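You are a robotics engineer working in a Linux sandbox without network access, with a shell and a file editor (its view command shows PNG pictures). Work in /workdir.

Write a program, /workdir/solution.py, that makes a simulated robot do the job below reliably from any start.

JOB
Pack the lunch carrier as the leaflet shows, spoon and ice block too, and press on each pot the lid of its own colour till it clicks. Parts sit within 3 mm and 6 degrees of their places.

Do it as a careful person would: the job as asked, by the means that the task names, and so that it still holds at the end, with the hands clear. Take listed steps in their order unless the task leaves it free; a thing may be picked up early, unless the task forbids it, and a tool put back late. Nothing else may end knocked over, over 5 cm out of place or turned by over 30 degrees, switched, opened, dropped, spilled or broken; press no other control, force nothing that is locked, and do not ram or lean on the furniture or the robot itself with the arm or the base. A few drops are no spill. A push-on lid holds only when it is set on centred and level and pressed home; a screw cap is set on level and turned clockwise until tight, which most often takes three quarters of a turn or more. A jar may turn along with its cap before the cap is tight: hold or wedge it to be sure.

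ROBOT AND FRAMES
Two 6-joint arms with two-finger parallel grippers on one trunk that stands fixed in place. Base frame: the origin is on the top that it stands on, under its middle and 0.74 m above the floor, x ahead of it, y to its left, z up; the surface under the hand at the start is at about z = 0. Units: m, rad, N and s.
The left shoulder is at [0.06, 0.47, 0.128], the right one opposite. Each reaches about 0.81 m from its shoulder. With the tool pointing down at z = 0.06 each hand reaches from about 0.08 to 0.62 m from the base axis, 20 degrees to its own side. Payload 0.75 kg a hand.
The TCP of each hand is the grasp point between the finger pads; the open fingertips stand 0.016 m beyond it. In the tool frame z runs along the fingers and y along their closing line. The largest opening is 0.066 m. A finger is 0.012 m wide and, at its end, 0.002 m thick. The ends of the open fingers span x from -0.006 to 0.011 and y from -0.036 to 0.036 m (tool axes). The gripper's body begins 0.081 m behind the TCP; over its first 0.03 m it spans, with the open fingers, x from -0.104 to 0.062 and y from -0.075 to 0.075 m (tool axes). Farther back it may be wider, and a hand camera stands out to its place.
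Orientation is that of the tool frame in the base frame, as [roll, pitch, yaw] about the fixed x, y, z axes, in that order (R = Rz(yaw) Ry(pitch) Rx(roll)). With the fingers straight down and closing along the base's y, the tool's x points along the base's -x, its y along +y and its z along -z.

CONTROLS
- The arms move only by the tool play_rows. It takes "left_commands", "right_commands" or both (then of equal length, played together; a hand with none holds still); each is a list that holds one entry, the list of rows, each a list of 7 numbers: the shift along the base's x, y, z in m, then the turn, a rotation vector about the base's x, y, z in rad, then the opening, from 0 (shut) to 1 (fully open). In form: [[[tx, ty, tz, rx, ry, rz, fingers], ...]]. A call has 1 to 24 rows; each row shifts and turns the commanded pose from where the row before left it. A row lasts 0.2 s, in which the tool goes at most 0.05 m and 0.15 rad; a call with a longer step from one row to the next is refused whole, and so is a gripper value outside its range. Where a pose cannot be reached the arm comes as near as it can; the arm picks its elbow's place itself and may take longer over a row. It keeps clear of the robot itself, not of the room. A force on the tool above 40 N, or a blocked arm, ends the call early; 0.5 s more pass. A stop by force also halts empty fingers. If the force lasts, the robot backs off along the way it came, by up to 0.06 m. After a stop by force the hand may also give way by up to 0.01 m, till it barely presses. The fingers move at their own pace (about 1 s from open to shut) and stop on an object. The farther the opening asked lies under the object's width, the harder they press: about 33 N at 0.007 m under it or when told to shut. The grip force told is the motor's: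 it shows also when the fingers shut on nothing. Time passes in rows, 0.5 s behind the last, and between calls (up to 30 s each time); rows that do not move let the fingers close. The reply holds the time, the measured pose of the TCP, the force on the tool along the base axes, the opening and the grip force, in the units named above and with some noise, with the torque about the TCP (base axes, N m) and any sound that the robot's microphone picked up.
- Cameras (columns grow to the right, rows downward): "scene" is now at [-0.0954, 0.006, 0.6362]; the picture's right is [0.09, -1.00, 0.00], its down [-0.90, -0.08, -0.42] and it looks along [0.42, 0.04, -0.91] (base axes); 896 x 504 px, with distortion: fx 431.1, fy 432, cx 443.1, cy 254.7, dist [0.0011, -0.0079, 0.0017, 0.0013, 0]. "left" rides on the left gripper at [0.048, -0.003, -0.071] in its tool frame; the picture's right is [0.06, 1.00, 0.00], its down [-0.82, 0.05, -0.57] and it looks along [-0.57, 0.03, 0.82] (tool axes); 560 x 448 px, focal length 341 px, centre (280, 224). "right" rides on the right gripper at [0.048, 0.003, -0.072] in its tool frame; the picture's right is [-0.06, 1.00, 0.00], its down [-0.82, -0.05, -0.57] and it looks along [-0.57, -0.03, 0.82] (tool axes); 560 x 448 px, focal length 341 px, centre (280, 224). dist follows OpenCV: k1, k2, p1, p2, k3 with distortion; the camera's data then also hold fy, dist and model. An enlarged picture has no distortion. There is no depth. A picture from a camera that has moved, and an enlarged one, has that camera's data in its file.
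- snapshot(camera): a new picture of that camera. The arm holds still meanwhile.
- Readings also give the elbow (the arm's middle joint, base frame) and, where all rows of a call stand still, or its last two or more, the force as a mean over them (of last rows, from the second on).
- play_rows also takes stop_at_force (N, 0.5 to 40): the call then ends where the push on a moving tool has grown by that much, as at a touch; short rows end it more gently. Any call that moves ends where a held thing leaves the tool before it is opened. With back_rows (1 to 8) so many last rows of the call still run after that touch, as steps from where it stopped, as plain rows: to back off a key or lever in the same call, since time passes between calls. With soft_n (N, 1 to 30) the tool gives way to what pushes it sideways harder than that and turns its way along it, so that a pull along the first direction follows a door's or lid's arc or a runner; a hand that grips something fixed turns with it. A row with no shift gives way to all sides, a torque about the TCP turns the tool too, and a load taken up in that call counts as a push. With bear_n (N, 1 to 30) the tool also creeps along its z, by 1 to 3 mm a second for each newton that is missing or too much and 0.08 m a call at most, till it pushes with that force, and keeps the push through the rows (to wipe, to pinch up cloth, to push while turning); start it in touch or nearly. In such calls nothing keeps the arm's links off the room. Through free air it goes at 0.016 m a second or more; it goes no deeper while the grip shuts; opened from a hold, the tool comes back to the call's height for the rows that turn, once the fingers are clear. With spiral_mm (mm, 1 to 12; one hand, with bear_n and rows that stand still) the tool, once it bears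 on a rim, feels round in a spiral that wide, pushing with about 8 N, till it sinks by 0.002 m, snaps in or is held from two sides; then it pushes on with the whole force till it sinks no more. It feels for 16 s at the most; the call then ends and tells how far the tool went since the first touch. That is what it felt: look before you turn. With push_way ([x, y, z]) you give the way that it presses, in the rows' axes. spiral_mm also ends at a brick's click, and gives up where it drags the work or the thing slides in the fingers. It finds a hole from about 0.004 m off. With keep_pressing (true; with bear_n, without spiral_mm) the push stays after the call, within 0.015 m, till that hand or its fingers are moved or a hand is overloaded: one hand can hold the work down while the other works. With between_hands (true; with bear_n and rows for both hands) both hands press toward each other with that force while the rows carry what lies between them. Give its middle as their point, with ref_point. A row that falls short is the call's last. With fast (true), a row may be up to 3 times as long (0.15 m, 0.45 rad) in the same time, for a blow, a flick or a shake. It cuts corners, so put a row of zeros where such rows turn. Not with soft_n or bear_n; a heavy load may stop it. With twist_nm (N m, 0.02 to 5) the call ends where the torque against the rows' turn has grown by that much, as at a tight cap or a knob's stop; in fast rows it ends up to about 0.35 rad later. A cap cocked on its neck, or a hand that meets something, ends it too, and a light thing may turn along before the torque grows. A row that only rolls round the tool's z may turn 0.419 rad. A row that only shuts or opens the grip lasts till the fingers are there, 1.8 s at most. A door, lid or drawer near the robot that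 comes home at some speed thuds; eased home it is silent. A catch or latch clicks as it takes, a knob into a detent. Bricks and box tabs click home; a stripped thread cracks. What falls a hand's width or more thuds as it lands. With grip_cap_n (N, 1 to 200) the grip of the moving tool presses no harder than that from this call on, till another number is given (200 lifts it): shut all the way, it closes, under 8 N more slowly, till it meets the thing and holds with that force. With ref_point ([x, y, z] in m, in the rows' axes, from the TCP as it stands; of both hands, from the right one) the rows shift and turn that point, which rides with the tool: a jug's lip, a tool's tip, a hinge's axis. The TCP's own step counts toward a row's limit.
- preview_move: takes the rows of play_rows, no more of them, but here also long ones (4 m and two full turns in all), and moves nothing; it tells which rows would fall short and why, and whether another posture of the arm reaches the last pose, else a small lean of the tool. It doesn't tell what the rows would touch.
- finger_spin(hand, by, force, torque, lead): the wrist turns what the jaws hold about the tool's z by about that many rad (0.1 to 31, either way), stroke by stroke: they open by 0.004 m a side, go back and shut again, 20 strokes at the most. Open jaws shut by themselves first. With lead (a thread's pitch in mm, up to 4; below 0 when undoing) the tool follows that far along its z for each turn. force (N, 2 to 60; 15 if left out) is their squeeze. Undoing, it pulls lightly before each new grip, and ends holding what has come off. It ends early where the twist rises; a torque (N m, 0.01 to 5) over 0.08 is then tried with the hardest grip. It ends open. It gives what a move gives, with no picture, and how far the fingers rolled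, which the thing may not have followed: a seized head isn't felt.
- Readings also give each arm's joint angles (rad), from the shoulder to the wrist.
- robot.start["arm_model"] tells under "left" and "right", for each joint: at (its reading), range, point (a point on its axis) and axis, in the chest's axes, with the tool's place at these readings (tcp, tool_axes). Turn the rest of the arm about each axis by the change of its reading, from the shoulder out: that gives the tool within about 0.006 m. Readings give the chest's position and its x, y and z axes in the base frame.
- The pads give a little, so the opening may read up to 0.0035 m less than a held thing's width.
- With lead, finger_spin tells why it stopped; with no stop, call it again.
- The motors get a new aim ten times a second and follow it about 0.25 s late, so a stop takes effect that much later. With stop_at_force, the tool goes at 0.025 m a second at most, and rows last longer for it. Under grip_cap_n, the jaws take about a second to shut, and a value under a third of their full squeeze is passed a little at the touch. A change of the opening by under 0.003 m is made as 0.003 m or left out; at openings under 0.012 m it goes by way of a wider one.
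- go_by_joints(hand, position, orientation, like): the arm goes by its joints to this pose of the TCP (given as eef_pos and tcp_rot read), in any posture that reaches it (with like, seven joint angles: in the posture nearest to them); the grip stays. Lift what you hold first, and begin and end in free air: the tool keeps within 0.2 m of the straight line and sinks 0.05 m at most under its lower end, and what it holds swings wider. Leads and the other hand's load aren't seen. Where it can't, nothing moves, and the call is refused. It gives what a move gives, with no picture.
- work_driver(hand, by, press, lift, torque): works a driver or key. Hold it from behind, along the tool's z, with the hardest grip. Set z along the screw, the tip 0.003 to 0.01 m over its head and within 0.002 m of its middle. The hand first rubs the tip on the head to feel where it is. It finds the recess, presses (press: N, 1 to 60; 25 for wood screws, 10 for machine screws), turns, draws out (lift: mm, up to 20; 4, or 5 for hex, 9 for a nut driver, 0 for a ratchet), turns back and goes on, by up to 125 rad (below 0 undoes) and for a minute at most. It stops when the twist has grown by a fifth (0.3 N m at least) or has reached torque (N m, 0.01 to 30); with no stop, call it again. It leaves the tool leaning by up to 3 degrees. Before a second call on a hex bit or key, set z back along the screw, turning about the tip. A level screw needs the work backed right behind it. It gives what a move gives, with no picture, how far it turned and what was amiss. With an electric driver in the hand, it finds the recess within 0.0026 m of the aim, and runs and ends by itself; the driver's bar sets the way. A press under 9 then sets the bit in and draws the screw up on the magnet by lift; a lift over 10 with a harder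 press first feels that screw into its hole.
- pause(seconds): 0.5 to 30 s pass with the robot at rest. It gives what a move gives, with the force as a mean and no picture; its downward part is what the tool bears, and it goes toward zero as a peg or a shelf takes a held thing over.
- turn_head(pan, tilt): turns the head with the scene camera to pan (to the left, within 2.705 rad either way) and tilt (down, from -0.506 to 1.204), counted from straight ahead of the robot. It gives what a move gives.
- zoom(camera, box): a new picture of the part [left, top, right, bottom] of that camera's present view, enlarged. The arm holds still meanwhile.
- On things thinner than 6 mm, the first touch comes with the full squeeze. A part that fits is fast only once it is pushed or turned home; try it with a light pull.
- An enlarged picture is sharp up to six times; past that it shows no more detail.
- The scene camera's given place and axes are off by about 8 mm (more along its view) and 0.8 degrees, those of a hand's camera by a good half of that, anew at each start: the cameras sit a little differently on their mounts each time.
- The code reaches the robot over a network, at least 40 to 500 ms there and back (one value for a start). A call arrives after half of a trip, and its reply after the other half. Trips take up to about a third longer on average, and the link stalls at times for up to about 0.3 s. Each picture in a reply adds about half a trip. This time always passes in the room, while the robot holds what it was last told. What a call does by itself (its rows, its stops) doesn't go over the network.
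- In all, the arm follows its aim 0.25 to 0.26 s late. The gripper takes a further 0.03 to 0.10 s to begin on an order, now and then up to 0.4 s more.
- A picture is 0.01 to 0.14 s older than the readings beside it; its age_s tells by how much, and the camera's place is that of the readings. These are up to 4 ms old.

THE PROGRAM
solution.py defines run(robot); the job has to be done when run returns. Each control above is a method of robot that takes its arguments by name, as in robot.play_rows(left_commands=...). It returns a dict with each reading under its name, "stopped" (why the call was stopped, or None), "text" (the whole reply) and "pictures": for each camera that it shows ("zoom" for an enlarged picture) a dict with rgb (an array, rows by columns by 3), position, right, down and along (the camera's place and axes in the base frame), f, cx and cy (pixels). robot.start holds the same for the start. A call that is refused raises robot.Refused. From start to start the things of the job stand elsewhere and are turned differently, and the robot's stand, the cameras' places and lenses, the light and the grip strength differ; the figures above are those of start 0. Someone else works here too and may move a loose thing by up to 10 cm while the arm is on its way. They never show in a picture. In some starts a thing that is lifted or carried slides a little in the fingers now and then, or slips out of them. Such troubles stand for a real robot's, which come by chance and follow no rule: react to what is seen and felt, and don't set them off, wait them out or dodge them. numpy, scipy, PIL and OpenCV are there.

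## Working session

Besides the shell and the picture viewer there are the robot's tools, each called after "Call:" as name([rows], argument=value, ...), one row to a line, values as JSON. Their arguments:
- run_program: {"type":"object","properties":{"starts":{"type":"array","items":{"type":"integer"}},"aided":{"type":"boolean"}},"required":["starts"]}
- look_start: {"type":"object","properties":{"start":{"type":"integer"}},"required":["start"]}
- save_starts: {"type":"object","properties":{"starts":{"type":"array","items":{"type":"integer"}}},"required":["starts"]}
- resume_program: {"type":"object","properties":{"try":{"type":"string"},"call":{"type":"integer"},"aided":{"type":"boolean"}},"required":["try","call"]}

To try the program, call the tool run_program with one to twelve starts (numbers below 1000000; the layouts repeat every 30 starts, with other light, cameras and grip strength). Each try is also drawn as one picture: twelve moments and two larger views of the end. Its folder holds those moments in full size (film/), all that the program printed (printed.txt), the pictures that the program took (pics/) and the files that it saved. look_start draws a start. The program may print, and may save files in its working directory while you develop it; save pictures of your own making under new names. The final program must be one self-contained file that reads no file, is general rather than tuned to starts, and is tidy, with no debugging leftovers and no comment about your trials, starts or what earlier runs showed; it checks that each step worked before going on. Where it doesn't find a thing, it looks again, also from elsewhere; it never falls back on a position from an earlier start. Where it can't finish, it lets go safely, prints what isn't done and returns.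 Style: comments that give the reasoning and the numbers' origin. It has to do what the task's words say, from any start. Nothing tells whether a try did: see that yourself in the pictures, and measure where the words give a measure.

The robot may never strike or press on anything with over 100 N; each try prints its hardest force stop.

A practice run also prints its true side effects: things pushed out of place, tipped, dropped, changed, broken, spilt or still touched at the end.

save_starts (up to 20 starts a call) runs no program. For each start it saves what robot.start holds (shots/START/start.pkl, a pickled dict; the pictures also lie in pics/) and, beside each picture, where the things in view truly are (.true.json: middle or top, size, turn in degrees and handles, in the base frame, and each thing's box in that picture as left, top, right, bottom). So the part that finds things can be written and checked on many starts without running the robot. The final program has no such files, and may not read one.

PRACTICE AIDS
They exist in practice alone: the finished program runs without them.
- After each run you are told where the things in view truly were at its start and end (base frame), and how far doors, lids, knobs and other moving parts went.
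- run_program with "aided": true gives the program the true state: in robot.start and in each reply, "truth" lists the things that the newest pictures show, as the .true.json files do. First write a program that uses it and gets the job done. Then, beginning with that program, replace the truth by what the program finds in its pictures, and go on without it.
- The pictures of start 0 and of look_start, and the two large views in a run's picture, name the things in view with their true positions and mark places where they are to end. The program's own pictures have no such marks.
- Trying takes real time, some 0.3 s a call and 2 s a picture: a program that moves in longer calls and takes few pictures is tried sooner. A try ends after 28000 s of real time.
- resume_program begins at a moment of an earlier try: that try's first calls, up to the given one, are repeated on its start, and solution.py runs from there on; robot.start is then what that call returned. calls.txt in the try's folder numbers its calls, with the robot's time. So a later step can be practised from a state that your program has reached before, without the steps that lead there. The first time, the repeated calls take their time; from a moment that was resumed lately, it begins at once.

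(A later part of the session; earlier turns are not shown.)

```bash
cd /workdir; cat src/p4_find.py src/p5_plan.py src/p6_arm.py
```

```text
# ---------------------------------------------------------------- finding things without a guess

def on_table(x, y):
    """Whether a place is on the top and within either arm's reach."""
    return -0.09 < x < 0.72 and abs(y) < 0.66


def blobs(view, colour):
    """Convex hulls of the patches of this colour."""
    level, least = tint(view.rgb, colour), 0.25
    if colour in ('red', 'orange', 'yellow'):
        # The wood is orange too, only paler; how pale depends on the light and the camera.
        wood = tint(view.rgb[::4, ::4].copy(), 'orange')
        wood = np.percentile(wood[wood > 0.3], 40) if (wood > 0.3).mean() > 0.1 else 0.52
        least = {'red': 0.5, 'orange': wood + 0.4 * (0.9 - wood), 'yellow': wood + 0.1}[colour]
    _, labels, stats, _ = cv2.connectedComponentsWithStats(cv2.morphologyEx(np.uint8(level > least), cv2.MORPH_OPEN, np.ones((3, 3))))
    hulls = []
    for label in np.flatnonzero(stats[:, cv2.CC_STAT_AREA] > 50)[1:]:
        mask = labels == label
        if colour in POT_COLOURS:
            # A pot's clear wall is tinted too: keep what is about as strong as the core, or overexposed.
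            mask &= (level > np.percentile(level[mask], 75) - 0.08) | (view.rgb[..., 0] > 248)
        mask = cv2.morphologyEx(np.uint8(mask), cv2.MORPH_OPEN, np.ones((3, 3)))
        # These thresholds lie about a pixel inside the blurred edge.
        contours = cv2.findContours(cv2.dilate(mask, np.ones((3, 3))), cv2.RETR_EXTERNAL, cv2.CHAIN_APPROX_SIMPLE)[0]
        hulls += [np.float32(cv2.convexHull(c)[:, 0]) for c in contours if cv2.contourArea(c) > 60]
    return hulls


def middle_of(polygon):
    moments = cv2.moments(polygon)
    return np.array([moments['m10'], moments['m01']]) / max(moments['m00'], 1e-9)


def patch(view, M, kind):
    """The coloured patch of a part at pose M (camera frame); a pot's is the food seen through its mouth."""
    hulls = [cv2.convexHull(np.float32(view.pixels(apply(M, outline.points)))) for outline in SHAPES[kind].outlines[:2]]
    area, common = cv2.intersectConvexConvex(hulls[0], hulls[-1]) if kind == 'pot' else (0, None)
    return common if area > 10 else hulls[0]


def overlap(a, b):
    """Intersection over union of two convex polygons."""
    common = cv2.intersectConvexConvex(a, b)[0]
    return common / (cv2.contourArea(a) + cv2.contourArea(b) - common)


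def guess_pose(view, camera, kind, blob, floor=0.0):
    """How well, at best, an upright part of this kind covers a blob, and its pose then."""
    height = floor + 1.5 * SHAPES[kind].solids[0].half[2]
    spot = view.on_plane(camera, middle_of(blob), height)
    best = 0.0, None
    if not on_table(*spot[:2]):
        return best
    for yaw in np.radians(np.arange(0, 90 if SYMMETRY[kind] == 4 else 180, 5)):
        T = flat(spot[0], spot[1], yaw, floor)
        T = pose(p=spot - view.on_plane(camera, middle_of(patch(view, inv(camera) @ T, kind)), height)) @ T
        score = overlap(patch(view, inv(camera) @ T, kind), blob)
        if score > best[0]:
            best = score, T
    return best


def bowl_shows(view, M):
    """How much greyer it is where a spoon at pose M has its bowl than beyond its other end."""
    pixels = view.pixels(apply(M, [[[side * x, 0, 0.007] for x in np.linspace(0.052, 0.092, 9)] for side in (-1, 1)]))
    grey = np.where(view.clear(pixels), greyness(view.sample(pixels)), np.nan)
    return np.nanmean(grey[0]) - np.nanmean(grey[1]) if np.isfinite(grey).any(axis=1).all() else 0.0


def rectangle_search(view, camera, frames, half, rim):
    """Best level shift of any of these frames that puts a pale rectangle amid wood; rim tells how
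    far to look beyond its left and right, lower and upper side."""
    pale = np.float32((greyness(view.rgb) > -0.16) & (view.rgb.min(axis=2) > 70))
    wood = np.float32((greyness(view.rgb) < -0.2) & (view.hidden == 0))
    inside = np.array([[x, y, 0] for x in np.linspace(-0.94, 0.94, 9) * half[0] for y in np.linspace(-0.92, 0.92, 7) * half[1]])
    outside = np.array([[side * (half[0] + rim[0]), y, 0] for side in (-1, 1) for y in np.linspace(-0.9, 0.9, 7) * half[1]] +
                       [[x, side * (half[1] + gap), 0] for side, gap in ((-1, rim[1]), (1, rim[2])) if gap
                        for x in np.linspace(-0.9, 0.9, 9) * half[0]])
    shifts = np.array([[x, y, 0] for x in np.arange(0.08, 0.66, 0.01) for y in np.arange(-0.34, 0.345, 0.01)])

    def scores(frame):
        return sum(view.sample(view.pixels(apply(inv(camera), shifts[:, None] + apply(frame, points))), image).mean(axis=1)
                   for points, image in ((inside, pale), (outside, wood)))
    table = np.array([scores(frame) for frame in frames])
    k, shift = np.unravel_index(table.argmax(), table.shape)
    return k, shifts[shift]


# ---------------------------------------------------------------- choosing grasps and ways

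CARRY_HEIGHT = 0.082    # underside of what is carried: over the ice block, the tallest loose thing
RELEASE_GAP = 0.018     # how much wider than a part the fingers open
# Per kind: how high the fingertips take it (clear of the top and of a well's rim) and, for each
# quarter turn of the tool, its width between the fingers.
GRIP_HEIGHT = {'pot': 0.022, 'lid': 0.004, 'ice block': 0.038, 'spoon': 0.003}
GRIP_WIDTHS = {'pot': (0.05,) * 4, 'lid': (0.056,) * 4, 'ice block': (0.024, 0.05) * 2, 'spoon': (0.014, None) * 2}
# Tilting the tool about its closing line keeps the part level and gains up to 0.1 m of reach.
TILTS = np.radians([0, 8, -8, 15, -15, 22, -22, 29])

Grasp = namedtuple('Grasp', 'hand tool width')      # tool: the tool's pose in the part's frame
Move = namedtuple('Move', 'cost grasp target')      # target: where the part is to go


def opening_for(width):
    return min(FULL_OPENING, max(width + RELEASE_GAP, 0.04))


def height_of(kind):
    return 2 * SHAPES[kind].solids[0].half[2]


def grasp_pose(kind, quarter, tilt):
    return tool_pose((0, 0, GRIP_HEIGHT[kind] + 0.004 * abs(tilt)), quarter * np.pi / 2, tilt) @ pose(p=-FINGERTIP)


def backed_off(tool, kind, gap, aside=0.0):
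    """From a grasp, back along the fingers till their tips are `gap` over the part's top."""
    back = (height_of(kind) - GRIP_HEIGHT[kind] + gap) / -tool[2, 2]
    return tool @ pose(p=(aside, 0, -back))


def look_pose(tool, kind):
    """Where the camera has a part in the middle of its free view, and some of its surroundings."""
    return backed_off(tool, kind, 0.045, 0.015)


def finger_points(opening):
    """Corners of the fingers' cross-sections (z, x from, x to, thickness), tool frame."""
    sections = ((0.0165, -0.003, 0.009, 0.002), (0.006, -0.006, 0.011, 0.006), (-0.004, -0.01, 0.013, 0.011),
                (-0.014, -0.013, 0.015, 0.016), (-0.026, -0.018, 0.017, 0.021), (-0.04, -0.023, 0.02, 0.028),
                (-0.06, -0.026, 0.026, 0.038))
    return np.array([[x, side * (opening / 2 + y), z] for z, x0, x1, thick in sections
                     for x in (x0, x1) for y in (0, thick) for side in (-1, 1)])


# The gripper's body as the task gives it, and the camera that stands out from it.
BODY_POINTS = np.array([[x, y, z] for x in np.linspace(-0.104, 0.064, 7) for y in np.linspace(-0.078, 0.078, 7)
                        for z in (-0.081, -0.13)] + list(product((0.038, 0.066), (-0.022, 0, 0.022), (-0.063,))))
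# The robot's own feet and the mast of its head, which leans back. Round things: x, y, radius, top.
ROBOT_ROUND = [(0, 0, 0.055, 0.05)] + [(0.06, y, r, z) for y in (-0.47, 0.47) for r, z in ((0.1, 0.02), (0.06, 0.17))]
ROBOT_SOLIDS = placed(pose(ry(-0.3)), [box(0.033, 0.033, 0, 0.6)]) + [box(0.08, 0.05, 0, 0.08, -0.06, y) for y in (-0.47, 0.47)]


class Obstacles:
    """The robot's own parts and some boxes, for asking how far points are from them."""

    def __init__(self, solids):
        solids = ROBOT_SOLIDS + solids
        self.R = np.array([b.pose[:3, :3] for b in solids])
        self.middles, self.halves = np.array([b.pose[:3, 3] for b in solids]), np.array([b.half for b in solids])
        self.round = np.array(ROBOT_ROUND)

    def distance(self, points):
        beyond = np.abs((points - self.middles[:, None]) @ self.R) - self.halves[:, None]
        boxes = np.linalg.norm(np.maximum(beyond, 0), axis=2) + np.minimum(beyond.max(axis=2), 0)
        radial = np.linalg.norm(points[:, :2] - self.round[:, None, :2], axis=2) - self.round[:, 2:3]
        return min(boxes.min(), np.maximum(radial, points[:, 2] - self.round[:, 3:]).min())


def shortfall(value, fine, least):
    """A cost: 0 down to a fine value, 1 at the least that will do, and steep from there on."""
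    x = max(0.0, (fine - value) / (fine - least))
    return x * x + 20 * max(0.0, x - 1)


def strain(q):
    """Cost of a posture. Near full stretch the arm does not settle; near a straight wrist the
    forearm would have to whirl."""
    margins = np.minimum(q - JOINT_LOW, JOINT_HIGH - q)
    if margins.min() < 0.04 or margins[2] < 0.15 or abs(q[3]) > 1.4:
        return np.inf
    return (shortfall(margins[2], 0.65, 0.25) + shortfall(q[4], 0.6, 0.3) +
            shortfall(margins[[1, 4, 5]].min(), 0.25, 0.08))


def crowding(hand, q, tool, opening, obstacles):
    """Cost of the room that is left round the fingers, the gripper's body and the forearm."""
    elbow, wrist, _ = links(hand, q)
    body = apply(tool, BODY_POINTS)
    arm = np.linspace(wrist, elbow, 6)[:-1]
    return (shortfall(obstacles.distance(apply(tool, finger_points(opening))), 0.012, 0.002) +
            shortfall(min(obstacles.distance(body), body[:, 2].min()), 0.025, 0.008) +
            shortfall(obstacles.distance(arm), 0.07, 0.045))


def holding_cost(calibration, hand, kind, T, grip, opening, obstacles):
    """Cost of taking or leaving a part at pose T with the tool at `grip` in the part's frame."""
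    tool = T @ grip
    poses = [tool, look_pose(tool, kind), raised(tool, max(0.02, CARRY_HEIGHT - T[2, 3]))]
    joints = [calibration.joints_for(hand, p) for p in poses]
    cost = max(strain(q) for q in joints) + 0.04 * abs(joints[0][5])
    if np.isfinite(cost):
        cost += max(crowding(hand, q, p, opening, obstacles) for q, p in zip(joints, poses))
    return cost


def grasp_options(calibration, kind, T, obstacles):
    """The cheapest way to have a part at pose T between the fingers, for each hand, tilt and class
    of grasps. Grasps of one class differ only by the part's symmetry. Values: cost, quarter."""
    options = {}
    for hand, quarter, tilt in product(SIDE, range(4), TILTS):
        width = GRIP_WIDTHS[kind][quarter]
        if width and np.linalg.norm(T[:3, 3] - shoulder(hand)) < 0.75:
            cost = holding_cost(calibration, hand, kind, T, grasp_pose(kind, quarter, tilt), opening_for(width), obstacles)
            key, cost = (hand, tilt, quarter % (4 // SYMMETRY[kind])), cost + (tilt / 0.5) ** 2
            if cost < options.get(key, (np.inf,))[0]:
                options[key] = cost, quarter
    return options


def best_move(kind, at_source, at_target, target):
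    """The cheapest grasp that serves at both ends."""
    best = Move(np.inf, None, None)
    for key in at_source.keys() & at_target.keys():
        (cost_a, quarter_a), (cost_b, quarter_b) = at_source[key], at_target[key]
        if cost_a + cost_b < best.cost:
            grasp = Grasp(key[0], grasp_pose(kind, quarter_a, key[1]), GRIP_WIDTHS[kind][quarter_a])
            best = Move(cost_a + cost_b, grasp, target @ flat(0, 0, (quarter_b - quarter_a) * np.pi / 2))
    return best


def corners(shape):
    """Points on the upper and lower face of a shape's solids."""
    return np.vstack([apply(b.pose, list(product((-1, -0.5, 0, 0.5, 1), (-1, 0, 1), (-1, 1))) * b.half) for b in shape.solids])


def free_spots(kind, obstacles, rank, most):
    """Poses on the bare top with 25 mm of room round the part, the lowest in rank(x, y) first."""
    spots, points = [], corners(SHAPES[kind])
    for x, y in sorted(product(np.arange(0.0, 0.52, 0.03), np.arange(-0.39, 0.4, 0.03)), key=lambda p: rank(*p)):
        for yaw in np.arange(0, 2 * np.pi / SYMMETRY[kind] - 0.01, np.pi / 6):
            if obstacles.distance(apply(flat(x, y, yaw), points)) > 0.025:
                spots.append(flat(x, y, yaw))
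        if len(spots) >= most:
            break
    return spots


def plan_move(calibration, kind, source, target, obstacles):
    """The next move for a part: to its target, or, if no one grasp serves well at both ends, to a
    spot on the top where it can be taken anew, mostly by the other hand."""
    at_source, at_target = (grasp_options(calibration, kind, T, obstacles) for T in (source, target))
    best = best_move(kind, at_source, at_target, target)
    total, detour = best.cost, 2.0      # what a second pick and place is worth in cost
    if total > detour and at_source and at_target:
        hands = [min(options, key=options.get)[0] for options in (at_source, at_target)]

        def stretch(x, y):
            return max(abs(np.hypot(*(shoulder(hand)[:2] - (x, y))) - 0.4) for hand in hands)
        for spot in free_spots(kind, obstacles, stretch, 90):
            at_spot = grasp_options(calibration, kind, spot, obstacles)
            first, second = best_move(kind, at_source, at_spot, spot), best_move(kind, at_spot, at_target, target)
            if first.cost + second.cost + detour < total:
                total, best = first.cost + second.cost + detour, first
    if total > 12:
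        raise Trouble('no arm has room to take it there')
    return best


def straight(a, b, step=0.03):
    """Poses on the straight way from a to b, without a."""
    turn = rotvec(b[:3, :3] @ a[:3, :3].T)
    count = 1 + int(max(np.linalg.norm(b[:3, 3] - a[:3, 3]) / step, np.linalg.norm(turn) / 0.12))
    return [pose(cv2.Rodrigues(turn * t)[0] @ a[:3, :3], a[:3, 3] + (b[:3, 3] - a[:3, 3]) * t)
            for t in np.linspace(0, 1, count + 1)[1:]]


def sweep(calibration, hand, a, b, obstacles, opening, load=None):
    """Poses on a way from a to b that swings round the shoulder and turns the tool the way its spin
    joint allows. If need be the way bulges inward or upward. load: points of what is held, tool frame."""
    ends = []
    for T in (a, b):
        x, y, z = T[:3, 3] - shoulder(hand)
        bearing, heading = np.arctan2(y, x), heading_of(T)
        spin = calibration.joints_for(hand, T)[5]
        rest = rotvec(rz(-heading) @ T[:3, :3] @ TOOL_DOWN)
        ends.append(np.r_[bearing, np.hypot(x, y), z, wrap(heading - bearing + spin) - spin, rest])
    change = ends[1] - ends[0]
    count = 2 + int(max(np.linalg.norm([change[0] * 0.55, change[1], change[2]]) / 0.035, abs(change[0] + change[3]) / 0.13))
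    best = np.inf, None
    for inward, upward in product((0, 0.04, 0.1, 0.18), (0, 0.06)):
        way, cost = [], inward + 3 * upward
        for t in np.linspace(0, 1, count + 1)[1:]:
            bearing, radius, z, heading, *rest = ends[0] + change * t
            bulge = min(1.0, 1.5 * np.sin(np.pi * t))
            radius, z = radius - min(inward * bulge, max(0, radius - 0.25)), z + upward * bulge
            way.append(pose(rz(bearing + heading) @ cv2.Rodrigues(np.array(rest))[0] @ TOOL_DOWN,
                            shoulder(hand) + (radius * np.cos(bearing), radius * np.sin(bearing), z)))
        for T in way[:-1]:
            q = calibration.joints_for(hand, T)
            cost += (0.3 * min(strain(q), 300) + crowding(hand, q, T, opening, obstacles)) / 3
            if load is not None:
                cost += shortfall(obstacles.distance(apply(T, load)), 0.017, 0.008) / 3
        if cost < best[0]:
            best = cost, way
        if best[0] < 0.05 + inward:
            break
    return best[1]


# ---------------------------------------------------------------- moving an arm

# Friction makes each joint trail its command by about this angle, whichever way it last crept.
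# After a brisk move the arm's momentum has carried it on, and less than half of that is left.
JOINT_PLAY = np.array([0.003, 0.014, 0.009, 0.004, 0.005, 0.004])
BRISK, SLOW = 0.045, 0.006      # lengths of a row


class Arm:
    """Moves the tool to true poses: it undoes the learnt errors and leads each joint by its play."""

    def __init__(self, robot, hand, calibration):
        self.robot, self.hand, self.calibration = robot, hand, calibration
        self.lag, self.opening = np.zeros(6), FULL_OPENING
        self.q, self.snaps = None, 0
        self.read(robot.start)
        # The camera's given place is a constant step away from where the tool's reading puts it.
        camera = forward(hand, self.q) @ HAND_CAMERA[hand]
        self.picture_offset = robot.start['pictures'][hand]['position'] - camera[:3, 3]

    @property
    def tool(self):
        return self.calibration.true_tool(self.hand, self.q)

    def read(self, reply):
        roll, pitch, yaw = reply[self.hand + '_tcp_rot']
        self.note_reading(pose(rz(yaw) @ ry(pitch) @ rx(roll), reply[self.hand + '_eef_pos']))
        self.width, self.force = reply[self.hand + '_width'], np.array(reply[self.hand + '_contact_force'])
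        self.snaps += any(word in reply.get('heard', '') for word in ('snap', 'click'))

    def note_reading(self, T):
        if self.q is not None:
            self.calibration.moved(self.hand, forward(self.hand, self.q), T)
        self.q = inverse(self.hand, T)

    def look(self):
        picture = dict(self.robot.snapshot(camera=self.hand)['pictures'][self.hand])
        picture['position'] = picture['position'] - self.picture_offset
        view = View(self.hand, picture, self.width)
        view.hide_fingers(self.calibration.mount(self.hand))
        before = self.q
        self.note_reading(view.read_pose @ inv(HAND_CAMERA[self.hand]))     # the joints creep on at rest
        self.lag = np.clip(self.lag + before - self.q, -JOINT_PLAY, JOINT_PLAY)
        return view

    def play(self, rows, **options):
        """Plays rows of shift and turn; tells why they were stopped, if they were."""
        for first in range(0, len(rows), 24):
            commands = [[*map(float, row), self.opening / FULL_OPENING] for row in rows[first:first + 24]]
            reply = self.robot.play_rows(**{self.hand + '_commands': [commands]}, **options)
            self.read(reply)
            if reply['stopped']:
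                self.lag = np.zeros(6)      # a stop sets the command to the measured pose
                return reply['stopped']
        return None

    def follow(self, way, step, **options):
        """Goes through these poses in rows no longer than step."""
        q, lag, rows = self.q, self.lag, []
        command, play = forward(self.hand, q + lag), JOINT_PLAY * (1 if step <= SLOW else 0.4)
        for T in way:
            ahead = self.calibration.joints_for(self.hand, T)
            lag = lag + (np.sign(ahead - q) * play - lag) * np.minimum(1, np.abs(ahead - q) / 0.003)
            q = ahead
            for following in straight(command, forward(self.hand, q + lag), step):
                rows.append(np.r_[following[:3, 3] - command[:3, 3], rotvec(following[:3, :3] @ command[:3, :3].T)])
                command = following
        stopped = self.play(rows + [np.zeros(6)], **options)
        if not stopped:
            self.lag = np.clip(q + lag - self.q, -JOINT_PLAY, JOINT_PLAY)
        dev('move', self.hand, q - self.q, self.miss(way[-1]), len(rows), stopped, self.force)  #DEV
        return stopped

    def go(self, way, step=BRISK):
        """As follow, through free air."""
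        stopped = self.follow(way, step)
        if stopped or np.linalg.norm(self.miss(way[-1])[:3]) > 0.04:
            raise Trouble(stopped or f'the {self.hand} arm fell short')

    def go_straight(self, goal, step):
        self.go(straight(self.tool, goal, 0.02), step)

    def feel(self, goal, force):
        """Goes slowly toward a pose till the push grows by this force."""
        self.follow(straight(self.tool, goal, 0.02), SLOW, stop_at_force=force)

    def lower(self, goal, force):
        """Feels its way down for as long as it gets on: friction can hold it up or feign a touch."""
        for _ in range(4):
            before = self.tool[2, 3]
            self.feel(goal, force)
            if self.miss(goal)[2] > -0.0015 or before - self.tool[2, 3] < 0.001:
                break

    def seek(self):
        """From a touch on a rim, feels round for the hole and sinks into it."""
        self.play([np.zeros(6)], bear_n=8, spiral_mm=5, push_way=[0, 0, -1])
        self.lag = np.zeros(6)

    def miss(self, goal):
        """Shift and turn, in base axes, that the tool still lacks."""
        tool = self.tool
        return np.r_[goal[:3, 3] - tool[:3, 3], rotvec(goal[:3, :3] @ tool[:3, :3].T)]

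    def settle(self, goal, within):
        """Creeps down to a pose till it is within so much sideways. Each correction also sinks a
        little, so that the shoulder, which has the most play, need not turn back."""
        self.go_straight(raised(goal, 0.006), SLOW)
        for _ in range(6):
            miss = self.miss(goal)
            if np.hypot(*miss[:2]) < within and abs(miss[2]) < 0.004 and np.linalg.norm(miss[3:]) < 0.02:
                break
            self.go_straight(raised(goal, np.clip(-miss[2] - 0.002, -0.001, 0.003)), SLOW)

    def set_opening(self, opening):
        self.opening = opening
        self.play([np.zeros(6)] * 2)
```

```bash
cd /workdir; cat src/p7_job.py
```

```text
# ---------------------------------------------------------------- the job

LID_RISE = 0.0347       # a lid that is home has its underside this far over that of its pot
MOST_TROUBLES = 3       # with one part, before it is given up
HEAD_TILT = 1.07        # shows the whole top and the leaflet's lower half
ON_THE_TOP = spread([0.004, 0.004, 0.0004], [0.004, 0.004, 0.08])       # doubt about a part that stands there
IN_THE_FINGERS = spread([0.003, 0.0005, 0.003], [0.01, 0.04, 0.012])   # tool axes: the pads leave x, z and pitch free


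class Part:
    """pose: where it lies loose, if known. seated: its pose in the carrier's frame, once packed."""

    def __init__(self, kind, colour, well=None):
        self.kind, self.colour, self.well = kind, colour, well
        self.shape, self.pose, self.seated = SHAPES[kind], None, None
        self.done, self.troubles = False, 0

    def __str__(self):
        return f'{self.colour} {self.kind}'


class Job:
    def __init__(self, robot):
        self.robot, self.calibration = robot, Calibration()
        self.arms = {hand: Arm(robot, hand, self.calibration) for hand in SIDE}
        self.calibrated, self.leaflet, self.carrier_known = set(), None, False
        self.parts = []
        self.held = self.grasp = self.in_hand = None      # the part in the fingers; its pose in the tool frame

    # ------------------------------------------------------------ what is where

    def pose_of(self, part):
        return part.pose if part.seated is None else self.calibration.carrier() @ part.seated

    def solids(self, parts):
        return [solid for part in parts if part is not self.held and self.pose_of(part) is not None
                for solid in placed(self.pose_of(part), part.shape.solids)]

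    def obstacles(self, but=None):
        solids = self.solids(part for part in self.parts if part is not but)
        if self.carrier_known:
            solids += placed(self.calibration.carrier(), carrier_shape().solids)
        if self.leaflet is not None:
            solids += placed(self.leaflet, LEAFLET.solids)
        return Obstacles(solids)

    def blockers(self, view, parts):
        """The solids of these parts and of the held one, in the camera's frame."""
        solids = placed(inv(self.calibration.camera(view)), self.solids(parts))
        if self.held and view.camera != 'scene':
            solids += placed(inv(self.calibration.mount(view.camera)) @ self.in_hand, self.held.shape.solids)
        return solids

    def pot_of(self, lid):
        return next(part for part in self.parts if part.kind == 'pot' and part.colour == lid.colour)

    def seat(self, part):
        """Where a part belongs, in the carrier's frame. A pot has play, so a lid can centre it."""
        if part.kind == 'spoon':
            return SPOON_SEAT
        return flat(*WELLS[part.well], 0, PLATE_TOP + (LID_RISE if part.kind == 'lid' else 0))

    def apart(self, view, part):
        """The view without the other part of the same colour, whose edges would mislead."""
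        twins = [other for other in self.parts if other.colour == part.colour and other is not part]
        return view.without(placed(inv(self.calibration.camera(view)), self.solids(twins)))

    # ------------------------------------------------------------ seeing

    def scene_view(self):
        return View('scene', self.robot.snapshot(camera='scene')['pictures']['scene'])

    def enlarged(self, view, points):
        pixels = view.pixels(apply(inv(self.calibration.camera(view)), points))
        half = np.maximum(np.ptp(pixels, axis=0) / 2 + 12, view.size / 12)
        half = np.minimum((half / view.size).max(), 0.5) * view.size
        middle = np.clip((pixels.min(axis=0) + pixels.max(axis=0)) / 2, half, view.size - half)
        frame = [int(round(v)) for v in np.r_[middle - half, middle + half]]
        return View('scene', self.robot.zoom(camera='scene', box=frame)['pictures']['zoom'])

    def carrier_members(self):
        """Only its own edges count: what is packed has too much play to tell where it is."""
        return [Member(carrier_shape([part.well for part in self.parts if part.seated is not None]))]

    def see_carrier(self, view):
        """Learns from a view of the carrier, and tells how many points of its edges were found."""
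        def relation(x):
            return inv(self.calibration.camera(view, x)) @ self.calibration.carrier(x)
        self.calibration.loosen_carrier(0.0003)
        members, blockers = self.carrier_members(), self.blockers(view, self.parts)
        expected, doubt = self.calibration.expect(relation)
        found = best_fit(view, members, expected, doubt, blockers, 8)
        if found.share < 0.8:
            # It is light and may have been nudged. To believe that takes a clearly better fit.
            nudged = best_fit(view, members, expected, doubt + spread([0.005, 0.005, 0], [0, 0, 0.033]), blockers, 16)
            if nudged.count * nudged.share > max(45, 1.3 * found.count * found.share):
                found = nudged
                self.calibration.loosen_carrier(0.005)
        dev('fit', 'carrier', view, members, found, blockers, expected)  #DEV
        if found.share < 0.5 or found.count < 30:
            return 0
        self.calibration.learn(relation, found)
        return found.count

    def find_carrier(self, view):
        yaws = np.arange(0, np.pi, np.pi / 24)
        k, (x, y, _) = rectangle_search(view, self.calibration.camera(view), [flat(0, 0, yaw, PLATE_TOP) for yaw in yaws],
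                                        (0.125, 0.102), (0.016, 0.016, 0.016))
        counts = {}
        for yaw in (yaws[k], yaws[k] + np.pi):      # only the wells tell which way round it is
            self.calibration.reset_carrier(flat(x, y, yaw), 0.008)
            counts[yaw] = self.fit_carrier(view)[0].count
        self.calibration.reset_carrier(flat(x, y, max(counts, key=counts.get)), 0.008)
        return self.see_carrier(view)

    def find_leaflet(self, view):
        """The leaflet faces the robot within some degrees. Its lowest 0.1 m stands out against the wood."""
        camera = self.calibration.camera(view)
        yaws = np.radians(np.arange(-114, -65, 3))
        k, (x, y, _) = rectangle_search(view, camera, [flat(0, 0, yaw) @ BOARD @ flat(0, 0.05) for yaw in yaws],
                                        (0.21, 0.05), (0.014, 0.014, 0))
        found = fit(view, [Member(LEAFLET)], inv(camera) @ flat(x, y, yaws[k]), spread([0.01, 0.01, 0.002], [0.004, 0.004, 0.04]))
        dev('fit', 'leaflet', view, [Member(LEAFLET)], found, [], inv(camera) @ flat(x, y, yaws[k]))  #DEV
        T = camera @ found.pose
        return flat(T[0, 3], T[1, 3], yaw_of(T)) if found.share > 0.35 else None

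    def read_leaflet(self, view):
        """The colours of the five wells, read off the leaflet's view from above; None if unclear."""
        board = self.leaflet @ BOARD
        view = self.enlarged(view, apply(board, ring(0.06, 0.045, 0, 0, *np.mean([PLAN[2], PLAN[3]], axis=0))))
        patch_points = np.array([[x, y, 0] for x, y in product(np.linspace(-0.009, 0.009, 5), repeat=2)])
        shifts = np.array([[x, y, 0] for x, y in product(np.arange(-0.02, 0.021, 0.002), repeat=2)])
        points = shifts[:, None, None] + np.c_[PLAN, np.zeros(5)][:, None] + patch_points
        pixels = view.pixels(apply(inv(self.calibration.camera(view)) @ board, points))
        levels = np.stack([view.sample(pixels, np.minimum(tint(view.rgb, colour), 0.8)).mean(axis=2) for colour in POT_COLOURS], axis=2)
        best = levels[levels.max(axis=2).sum(axis=1).argmax()]
        colours = [POT_COLOURS[k] for k in best.argmax(axis=1)]
        dev('say', 'plan', colours, best.max(axis=1).round(2), np.sort(best, axis=1)[:, -2].round(2))  #DEV
        return colours if len(set(colours)) == 5 and best.max(axis=1).min() > 0.2 else None

    def candidates(self, view, part, least):
        """Poses in which this part would explain a patch of its colour, the best first."""
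        camera = self.calibration.camera(view)
        guesses = [guess_pose(view, camera, part.kind, blob) for blob in blobs(view, part.colour)]
        poses = [T for score, T in sorted(guesses, key=lambda guess: -guess[0]) if score > least]
        if part.kind == 'spoon':
            poses = [T if bowl_shows(view, inv(camera) @ T) > 0 else T @ flat(0, 0, np.pi) for T in poses]
        twins = [self.pose_of(other) for other in self.parts if other.colour == part.colour and other.seated is not None]
        return [T for T in poses if all(np.linalg.norm((T - twin)[:2, 3]) > 0.045 for twin in twins)]

    def survey(self):
        """Finds the carrier, the leaflet and all loose parts, with the arms out of the way. What is
        not found is sought again with the head turned and the arms elsewhere."""
        sought = None
        for pan, tilt, stand in ((0, HEAD_TILT, 0), (0, 0.95, 1), (0.5, 1.1, 1), (-0.5, 1.1, 1), (0, 1.2, 2)):
            for arm in self.arms.values():
                self.park(arm, stand)
            self.robot.turn_head(pan=pan, tilt=tilt)
            view = self.scene_view()
            if sought is None or not self.carrier_known:
                self.carrier_known = (self.carrier_known and self.see_carrier(view, 1)) or self.find_carrier(view)
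            if not self.parts:
                self.leaflet = self.find_leaflet(view)
                colours = self.leaflet is not None and self.read_leaflet(view)
                if not colours:
                    continue
                # The leaflet's order: back row of pots, front row, their lids likewise, spoon and ice.
                self.parts = [Part(kind, colour, well) for kind in ('pot', 'lid') for well, colour in enumerate(colours)]
                self.parts += [Part('spoon', 'pink'), Part('ice block', 'blue', ICE_WELL)]
            if sought is None:
                sought = [part for part in self.parts if part.seated is None and part is not self.held]
            for part in sought:
                part.pose = next(iter(self.candidates(view, part, 0.72 if part.colour in POT_COLOURS else 0.55)), None)
            sought = [part for part in sought if part.pose is None]
            dev('say', 'survey', pan, self.carrier_known, [str(part) for part in sought])  #DEV
            if self.carrier_known and not sought:
                break
        if not (self.carrier_known and self.parts):
            raise Trouble('the carrier or the leaflet was not found')

    def see_fingers(self, view):
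        """The fingers' outlines tell how the camera truly sits on the gripper."""
        def relation(x):
            return inv(self.calibration.mount(view.camera, x))
        members = [Member(finger_shape(view.width))]
        found = best_fit(view, members, *self.calibration.expect(relation), tries=8)
        dev('fit', 'fingers', view, members, found, [], relation(self.calibration.x))  #DEV
        if found.share > 0.55:
            self.calibration.learn(relation, found)
        return found.share > 0.55

    def see_loose(self, view, part):
        """Measures a loose part in a hand's view, where it was or wherever else it shows."""
        blockers = self.blockers(view, [other for other in self.parts if other is not part])
        members = [Member(part.shape, part.colour)]

        def guesses():
            yield part.pose
            yield from self.candidates(view, part, 0.5)
        for guess in guesses():
            def relation(x, standing=flat(guess[0, 3], guess[1, 3], yaw_of(guess))):
                return inv(self.calibration.camera(view, x)) @ standing
            expected, doubt = self.calibration.expect(relation)
            found = best_fit(self.apart(view, part), members, expected, doubt + ON_THE_TOP, blockers, 6, 0.9)
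            dev('fit', str(part), view, members, found, blockers, expected)  #DEV
            if found.share > 0.65 and found.count > 50:
                self.calibration.learn(relation, found, ON_THE_TOP)
                T, period = self.calibration.camera(view) @ found.pose, 2 * np.pi / SYMMETRY[part.kind]
                part.pose = flat(T[0, 3], T[1, 3], yaw_of(part.pose) + wrap(yaw_of(T) - yaw_of(part.pose), period), T[2, 3])
                return True
        return False

    def see_held(self, view):
        """Measures how the held part sits in the fingers: it may have slid."""
        part, mount = self.held, self.calibration.mount(view.camera)
        to_part = np.eye(6)
        to_part[:3, :3] = to_part[3:, 3:] = self.in_hand[:3, :3].T
        to_part[:3, 3:] = self.in_hand[:3, :3].T @ np.cross(np.eye(3), self.in_hand[:3, 3] - (0.003, 0, 0.01)).T
        members, before, doubt = [Member(part.shape, part.colour)], inv(mount) @ self.in_hand, to_part @ IN_THE_FINGERS @ to_part.T
        found = fit(view, members, before, doubt * 0.03)
        for widen, enough in ((1, 0.9), (9, 0.7)):
            if found.share < enough:
                slid = best_fit(self.apart(view, part), members, before, doubt * widen, (), 12, 0.92)
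                slid = fit(view, members, slid.pose, doubt * 0.03)
                found = slid if slid.count > 1.08 * found.count else found
        dev('fit', 'held ' + str(part), view, members, found, [], before)  #DEV
        if found.share < 0.55 or found.count < 30:
            raise Trouble(f'the {part} is not seen in the fingers')
        self.in_hand = mount @ found.pose

    def see_packed(self, view, part, seat):
        """A part's pose in the carrier's frame, measured near its seat; None if it is not seen there."""
        carrier = inv(self.calibration.camera(view)) @ self.calibration.carrier()
        others = [other for other in self.parts if other is not part and not (part.kind == 'lid' and other.colour == part.colour)]
        blockers = self.blockers(view, others) + placed(carrier, carrier_shape().solids[1:])
        members = [Member(part.shape, part.colour)]
        found = best_fit(self.apart(view, part), members, carrier @ seat, spread(0.002, 0.04), blockers, 4, 0.7)
        dev('fit', 'packed ' + str(part), view, members, found, blockers, carrier @ seat)  #DEV
        return inv(carrier) @ found.pose if found.share > 0.55 and found.count > 30 else None

    # ------------------------------------------------------------ moving

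    def lowest(self, tool):
        """Height of the fingertips, or of what they hold, with the tool at this pose."""
        points = [FINGERTIP] if not self.held else apply(self.in_hand, corners(self.held.shape))
        return apply(tool, points)[:, 2].min()

    def rise(self, arm):
        """Straight up, till the fingers and what they hold are over everything on the top."""
        lacking = CARRY_HEIGHT - self.lowest(arm.tool)
        if lacking > 0.006:
            arm.go_straight(raised(arm.tool, lacking), 0.015)

    def travel(self, arm, goal):
        """Up, round to over the goal and down to it."""
        self.rise(arm)
        load = apply(self.in_hand, corners(self.held.shape)) if self.held else None
        lacking = max(0, CARRY_HEIGHT - self.lowest(goal))
        arm.go(sweep(self.calibration, arm.hand, arm.tool, raised(goal, lacking), self.obstacles(), max(arm.width, arm.opening), load))
        if lacking > 0.008:
            arm.go_straight(goal, 0.015)

    def park(self, arm, stand=0):
        """Beside the work, where the arm hides least from the head."""
        x, y, z = ((0.33, 0.5, 0.25), (0.16, 0.76, 0.25), (0.3, 0.3, 0.3))[stand]
        side = SIDE[arm.hand]
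        goal = tool_pose((x, side * y, z), np.arctan2(side * (y - 0.47), x - 0.06))
        if np.linalg.norm(arm.miss(goal)[:3]) > 0.04:
            self.travel(arm, goal)

    def take_over(self, hand):
        """Clears the way for one arm, and before its first use lets it learn its errors."""
        arm = self.arms[hand]
        for other in self.arms.values():
            if other is not arm:
                self.park(other)
        if hand not in self.calibrated:
            self.calibrate(arm)
            self.calibrated.add(hand)
        return arm

    def calibrate(self, arm):
        """Views of the carrier from three sides and heights set the joints' errors apart."""
        foot, good, fingers = shoulder(arm.hand)[:2], 0, False
        arm.opening = FULL_OPENING
        for turn, height in ((0, 0.2), (1.2, 0.16), (-1.2, 0.12), (0, 0.15), (0.6, 0.2)):
            middle = self.calibration.carrier()[:2, 3]
            heading = np.arctan2(*(middle - foot)[::-1]) + turn
            out = middle - 0.07 * np.array([np.cos(heading), np.sin(heading)]) - foot
            spot = foot + out * min(1, 0.49 / np.linalg.norm(out))
            self.travel(arm, tool_pose((*spot, height), np.arctan2(*(middle - spot)[::-1])))
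            view = arm.look()
            fingers = self.see_fingers(view) or fingers
            good += self.see_carrier(view, 12)
            if fingers and good >= 3:
                return
        raise Trouble(f'the {arm.hand} camera does not make out the carrier')

    # ------------------------------------------------------------ picking and placing

    def pick(self, arm, part, grasp):
        planned = part.pose
        arm.opening = opening_for(grasp.width)
        self.travel(arm, look_pose(part.pose @ grasp.tool, part.kind))
        # It is measured from afar, and again from just over it in case someone has moved it since.
        for look in range(4):
            before = part.pose
            if not self.see_loose(arm.look(), part):
                raise Trouble(f'the {part} is not where it was')
            change = untwist(inv(planned) @ part.pose)
            if np.hypot(*change[:2]) > 0.035 or abs(change[5]) > 0.35:
                raise Trouble(f'the {part} has moved')
            if look and np.linalg.norm((part.pose - before)[:3, 3]) < 0.003:
                break
            arm.settle(backed_off(part.pose @ grasp.tool, part.kind, 0.008), 0.002)
        goal = part.pose @ grasp.tool
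        arm.lower(goal, 12)
        if arm.miss(goal)[2] < -0.005:
            raise Trouble(f'the fingers met something at the {part}')
        for _ in range(3):
            miss = arm.miss(goal)
            if abs(miss[2]) > (0.0018 if GRIP_HEIGHT[part.kind] < 0.01 else 0.004) or np.hypot(*miss[:2]) > 0.0025:
                arm.feel(goal, 12)
        arm.set_opening(0)
        if not self.gripping(arm, grasp):
            raise Trouble(f'the fingers did not shut on the {part}')
        # The pads centre the part and turn it square to them.
        self.held, self.grasp, self.in_hand = part, grasp, inv(grasp.tool)
        self.in_hand[[0, 2], 3] = (inv(arm.tool) @ part.pose)[[0, 2], 3]
        dev('say', 'picked', str(part), arm.width, (arm.miss(goal) * 1e3).round(1))  #DEV
        part.pose = part.seated = None
        self.rise(arm)

    def gripping(self, arm, grasp):
        """The pads give, so the opening reads up to 3.5 mm less than the width between them."""
        return -0.0045 < arm.width - grasp.width < 0.003

    def measure_held(self, arm):
        if not self.gripping(arm, self.grasp):
            raise Trouble(f'the {self.held} slipped out of the fingers')
        view = arm.look()
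        self.see_held(view)
        return view

    def release(self, arm):
        """Opens and draws the fingers back along themselves, to where the camera has the part in view."""
        part, self.held = self.held, None
        part.pose = arm.tool @ self.in_hand
        arm.set_opening(opening_for(self.grasp.width))
        tool = arm.tool
        arm.go(straight(tool, backed_off(tool, part.kind, 0.01), 0.01) + [look_pose(tool, part.kind)], 0.012)

    def set_down(self, arm, spot):
        part = self.held
        self.travel(arm, raised(spot, CARRY_HEIGHT) @ inv(self.in_hand))
        self.measure_held(arm)
        arm.go_straight(raised(spot, 0.025) @ inv(self.in_hand), 0.012)
        arm.lower(raised(spot, -0.005) @ inv(self.in_hand), 7)
        self.release(arm)
        part.pose = spot
        if not self.see_loose(arm.look(), part):
            raise Trouble(f'the {part} does not stand where it was put')

    def insert(self, arm, seat):
        """Lowers the held part onto its seat (carrier's frame), and presses it home if it is a lid."""
        part, snaps = self.held, arm.snaps
        entry = {'spoon': 0.027, 'lid': PLATE_TOP + 0.044}.get(part.kind, RIM_TOP) - seat[2, 3]

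        def goal(height):
            return self.calibration.carrier() @ raised(seat, height) @ inv(self.in_hand)

        def measure():
            if not self.see_carrier(self.measure_held(arm)):
                raise Trouble('the carrier is not where it was')

        def is_in():
            """A lid rests 2 mm high till it is pressed. Anything much higher sits on a rim."""
            dev('say', 'down', (arm.miss(goal(0)) * 1e3).round(1), arm.force)  #DEV
            return arm.miss(goal(0))[2] > -0.004 or (part.kind == 'lid' and arm.snaps > snaps)

        self.travel(arm, goal(CARRY_HEIGHT + 0.005 - seat[2, 3]))
        measure()
        for _ in range(3):
            if np.linalg.norm(arm.miss(goal(entry + 0.018))[:3]) > 0.006:
                arm.go_straight(goal(entry + 0.018), 0.012)
                measure()
            arm.settle(goal(entry + 0.005), 0.0012)
            dev('say', 'hover', (arm.miss(goal(entry + 0.005)) * 1e3).round(1))  #DEV
            arm.lower(goal(-0.003), 8)
            if not is_in():
                arm.seek()
            if is_in():
                break
        else:
            raise Trouble(f'the {part} does not go in')
        part.done = part.kind != 'lid' or arm.snaps > snaps or self.press(arm)
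        self.release(arm)
        self.check_packed(arm, part)

    def check_packed(self, arm, part):
        view, seat = arm.look(), self.seat(part)
        self.see_carrier(view)
        seen = self.see_packed(view, part, seat)
        dev('say', 'packed', str(part), None if seen is None else (untwist(inv(seat) @ seen) * 1e3).round(1))  #DEV
        if seen is None or not sits_well(part.kind, seat, seen):
            part.done, part.seated = False, None
            raise Trouble(f'the {part} does not sit in its place')
        part.seated, part.pose = seat, None

    def press(self, arm):
        """Pushes down, some 4 N more each time, till the lid snaps; tells whether it did. The arm
        yields like a spring, the softer the farther it reaches out."""
        reach = np.linalg.norm(arm.tool[:2, 3] - shoulder(arm.hand)[:2])
        step, snaps, top, pushed = np.array([0, 0, -0.0105 * reach ** 2, 0, 0, 0]), arm.snaps, arm.tool[2, 3], 0
        while arm.snaps == snaps and pushed < 16 and arm.force[2] < 35 and top - arm.tool[2, 3] < 0.008:
            pushed = 0 if arm.play([step / 2, step / 2, 0 * step]) else pushed + 1
            dev('say', 'press', round((top - arm.tool[2, 3]) * 1e3, 1), arm.force, arm.width, arm.snaps - snaps)  #DEV
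            if not pushed:
                break
        if pushed:
            arm.play([-step * pushed / 3] * 3)
        return arm.snaps > snaps

    def press_on(self, lid):
        """Presses home, with the shut fingertips, a lid that lies on its pot."""
        top = self.calibration.carrier() @ raised(lid.seated, height_of('lid') - GRIP_HEIGHT['lid'])
        options = grasp_options(self.calibration, 'lid', top, self.obstacles(lid))
        if not options:
            raise Trouble(f'no arm reaches the {lid}')
        (hand, tilt, _), (_, quarter) = min(options.items(), key=lambda option: option[1])
        arm, goal = self.take_over(hand), top @ grasp_pose('lid', quarter, tilt)
        arm.opening = FULL_OPENING
        self.travel(arm, look_pose(goal, 'lid'))
        self.check_packed(arm, lid)
        goal = self.calibration.carrier() @ raised(lid.seated, height_of('lid') - GRIP_HEIGHT['lid']) @ grasp_pose('lid', quarter, tilt)
        arm.set_opening(0)
        arm.settle(raised(goal, 0.008), 0.003)
        snaps = arm.snaps
        arm.lower(raised(goal, -0.003), 8)
        lid.done = arm.snaps > snaps or self.press(arm)
        arm.go_straight(look_pose(goal, 'lid'), 0.012)
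        arm.set_opening(FULL_OPENING)
        self.check_packed(arm, lid)
        if not lid.done:
            raise Trouble(f'the {lid} did not click')

    def pack(self, part):
        """One pick and place: to the part's seat, or to a spot from where it can get there."""
        carrier = self.calibration.carrier()
        move = plan_move(self.calibration, part.kind, part.pose, carrier @ self.seat(part), self.obstacles(part))
        dev('say', 'MOVE', str(part), move.grasp.hand, round(move.cost, 2), round(np.degrees(np.arcsin(move.grasp.tool[2, 0]))), move.target[:3, 3].round(3))  #DEV
        arm = self.take_over(move.grasp.hand)
        self.pick(arm, part, move.grasp)
        if move.target[2, 3] > 0:
            self.insert(arm, inv(carrier) @ move.target)
        else:
            self.set_down(arm, move.target)

    def recover(self):
        """Gets the hands clear, finds everything anew and puts down what is still held."""
        for arm in self.arms.values():
            if self.held and arm.hand == self.grasp.hand and self.gripping(arm, self.grasp):
                continue
            if self.held and arm.hand == self.grasp.hand:
                self.held = None
            if arm.opening == 0:
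                arm.set_opening(opening_for(arm.width))
        self.survey()
        if self.held:
            arm, kind = self.arms[self.grasp.hand], self.held.kind
            obstacles, foot = self.obstacles(), shoulder(arm.hand)[:2]
            spots = free_spots(kind, obstacles, lambda x, y: np.hypot(x - 0.3, y - 0.5 * foot[1]), 60)
            self.set_down(arm, min(spots, key=lambda spot: holding_cost(self.calibration, arm.hand, kind, spot, inv(self.in_hand), FULL_OPENING, obstacles)))

    def next_part(self):
        for part in self.parts:
            if not part.done and part.troubles < MOST_TROUBLES and (part.kind != 'lid' or self.pot_of(part).done):
                return part
        return None

    def do(self):
        astray, part = True, None
        for _ in range(80):
            try:
                if astray:
                    self.recover()
                astray, part = False, self.next_part()
                if part is None:
                    break
                dev('mark', str(part))  #DEV
                if part.seated is not None:
                    self.press_on(part)
                elif part.pose is not None:
                    self.pack(part)
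                else:
                    raise Trouble(f'the {part} was not found')
            except (Trouble, self.robot.Refused) as trouble:
                print(trouble)
                dev('say', 'TROUBLE', trouble)  #DEV
                dev('mark', 'trouble')  #DEV
                astray = True
                if part:
                    part.troubles += 1
        for arm in self.arms.values():
            self.park(arm)
        missing = [str(part) for part in self.parts if not part.done]
        print('Not done: ' + ', '.join(missing) if missing else 'The carrier is packed.')


def sits_well(kind, seat, T):
    """The task allows 3 mm and 6 degrees. The spoon can lie anywhere along its cradles; a part that
    is down in a well cannot be that far off, so there the limit only leaves room for the measurement."""
    error = untwist(inv(seat) @ T)
    return np.hypot(*error[:2]) < (0.0025 if kind == 'spoon' else 0.004) and abs(error[2]) < 0.0045 and np.linalg.norm(error[3:]) < 0.1


def run(robot):
    Job(robot).do()
```

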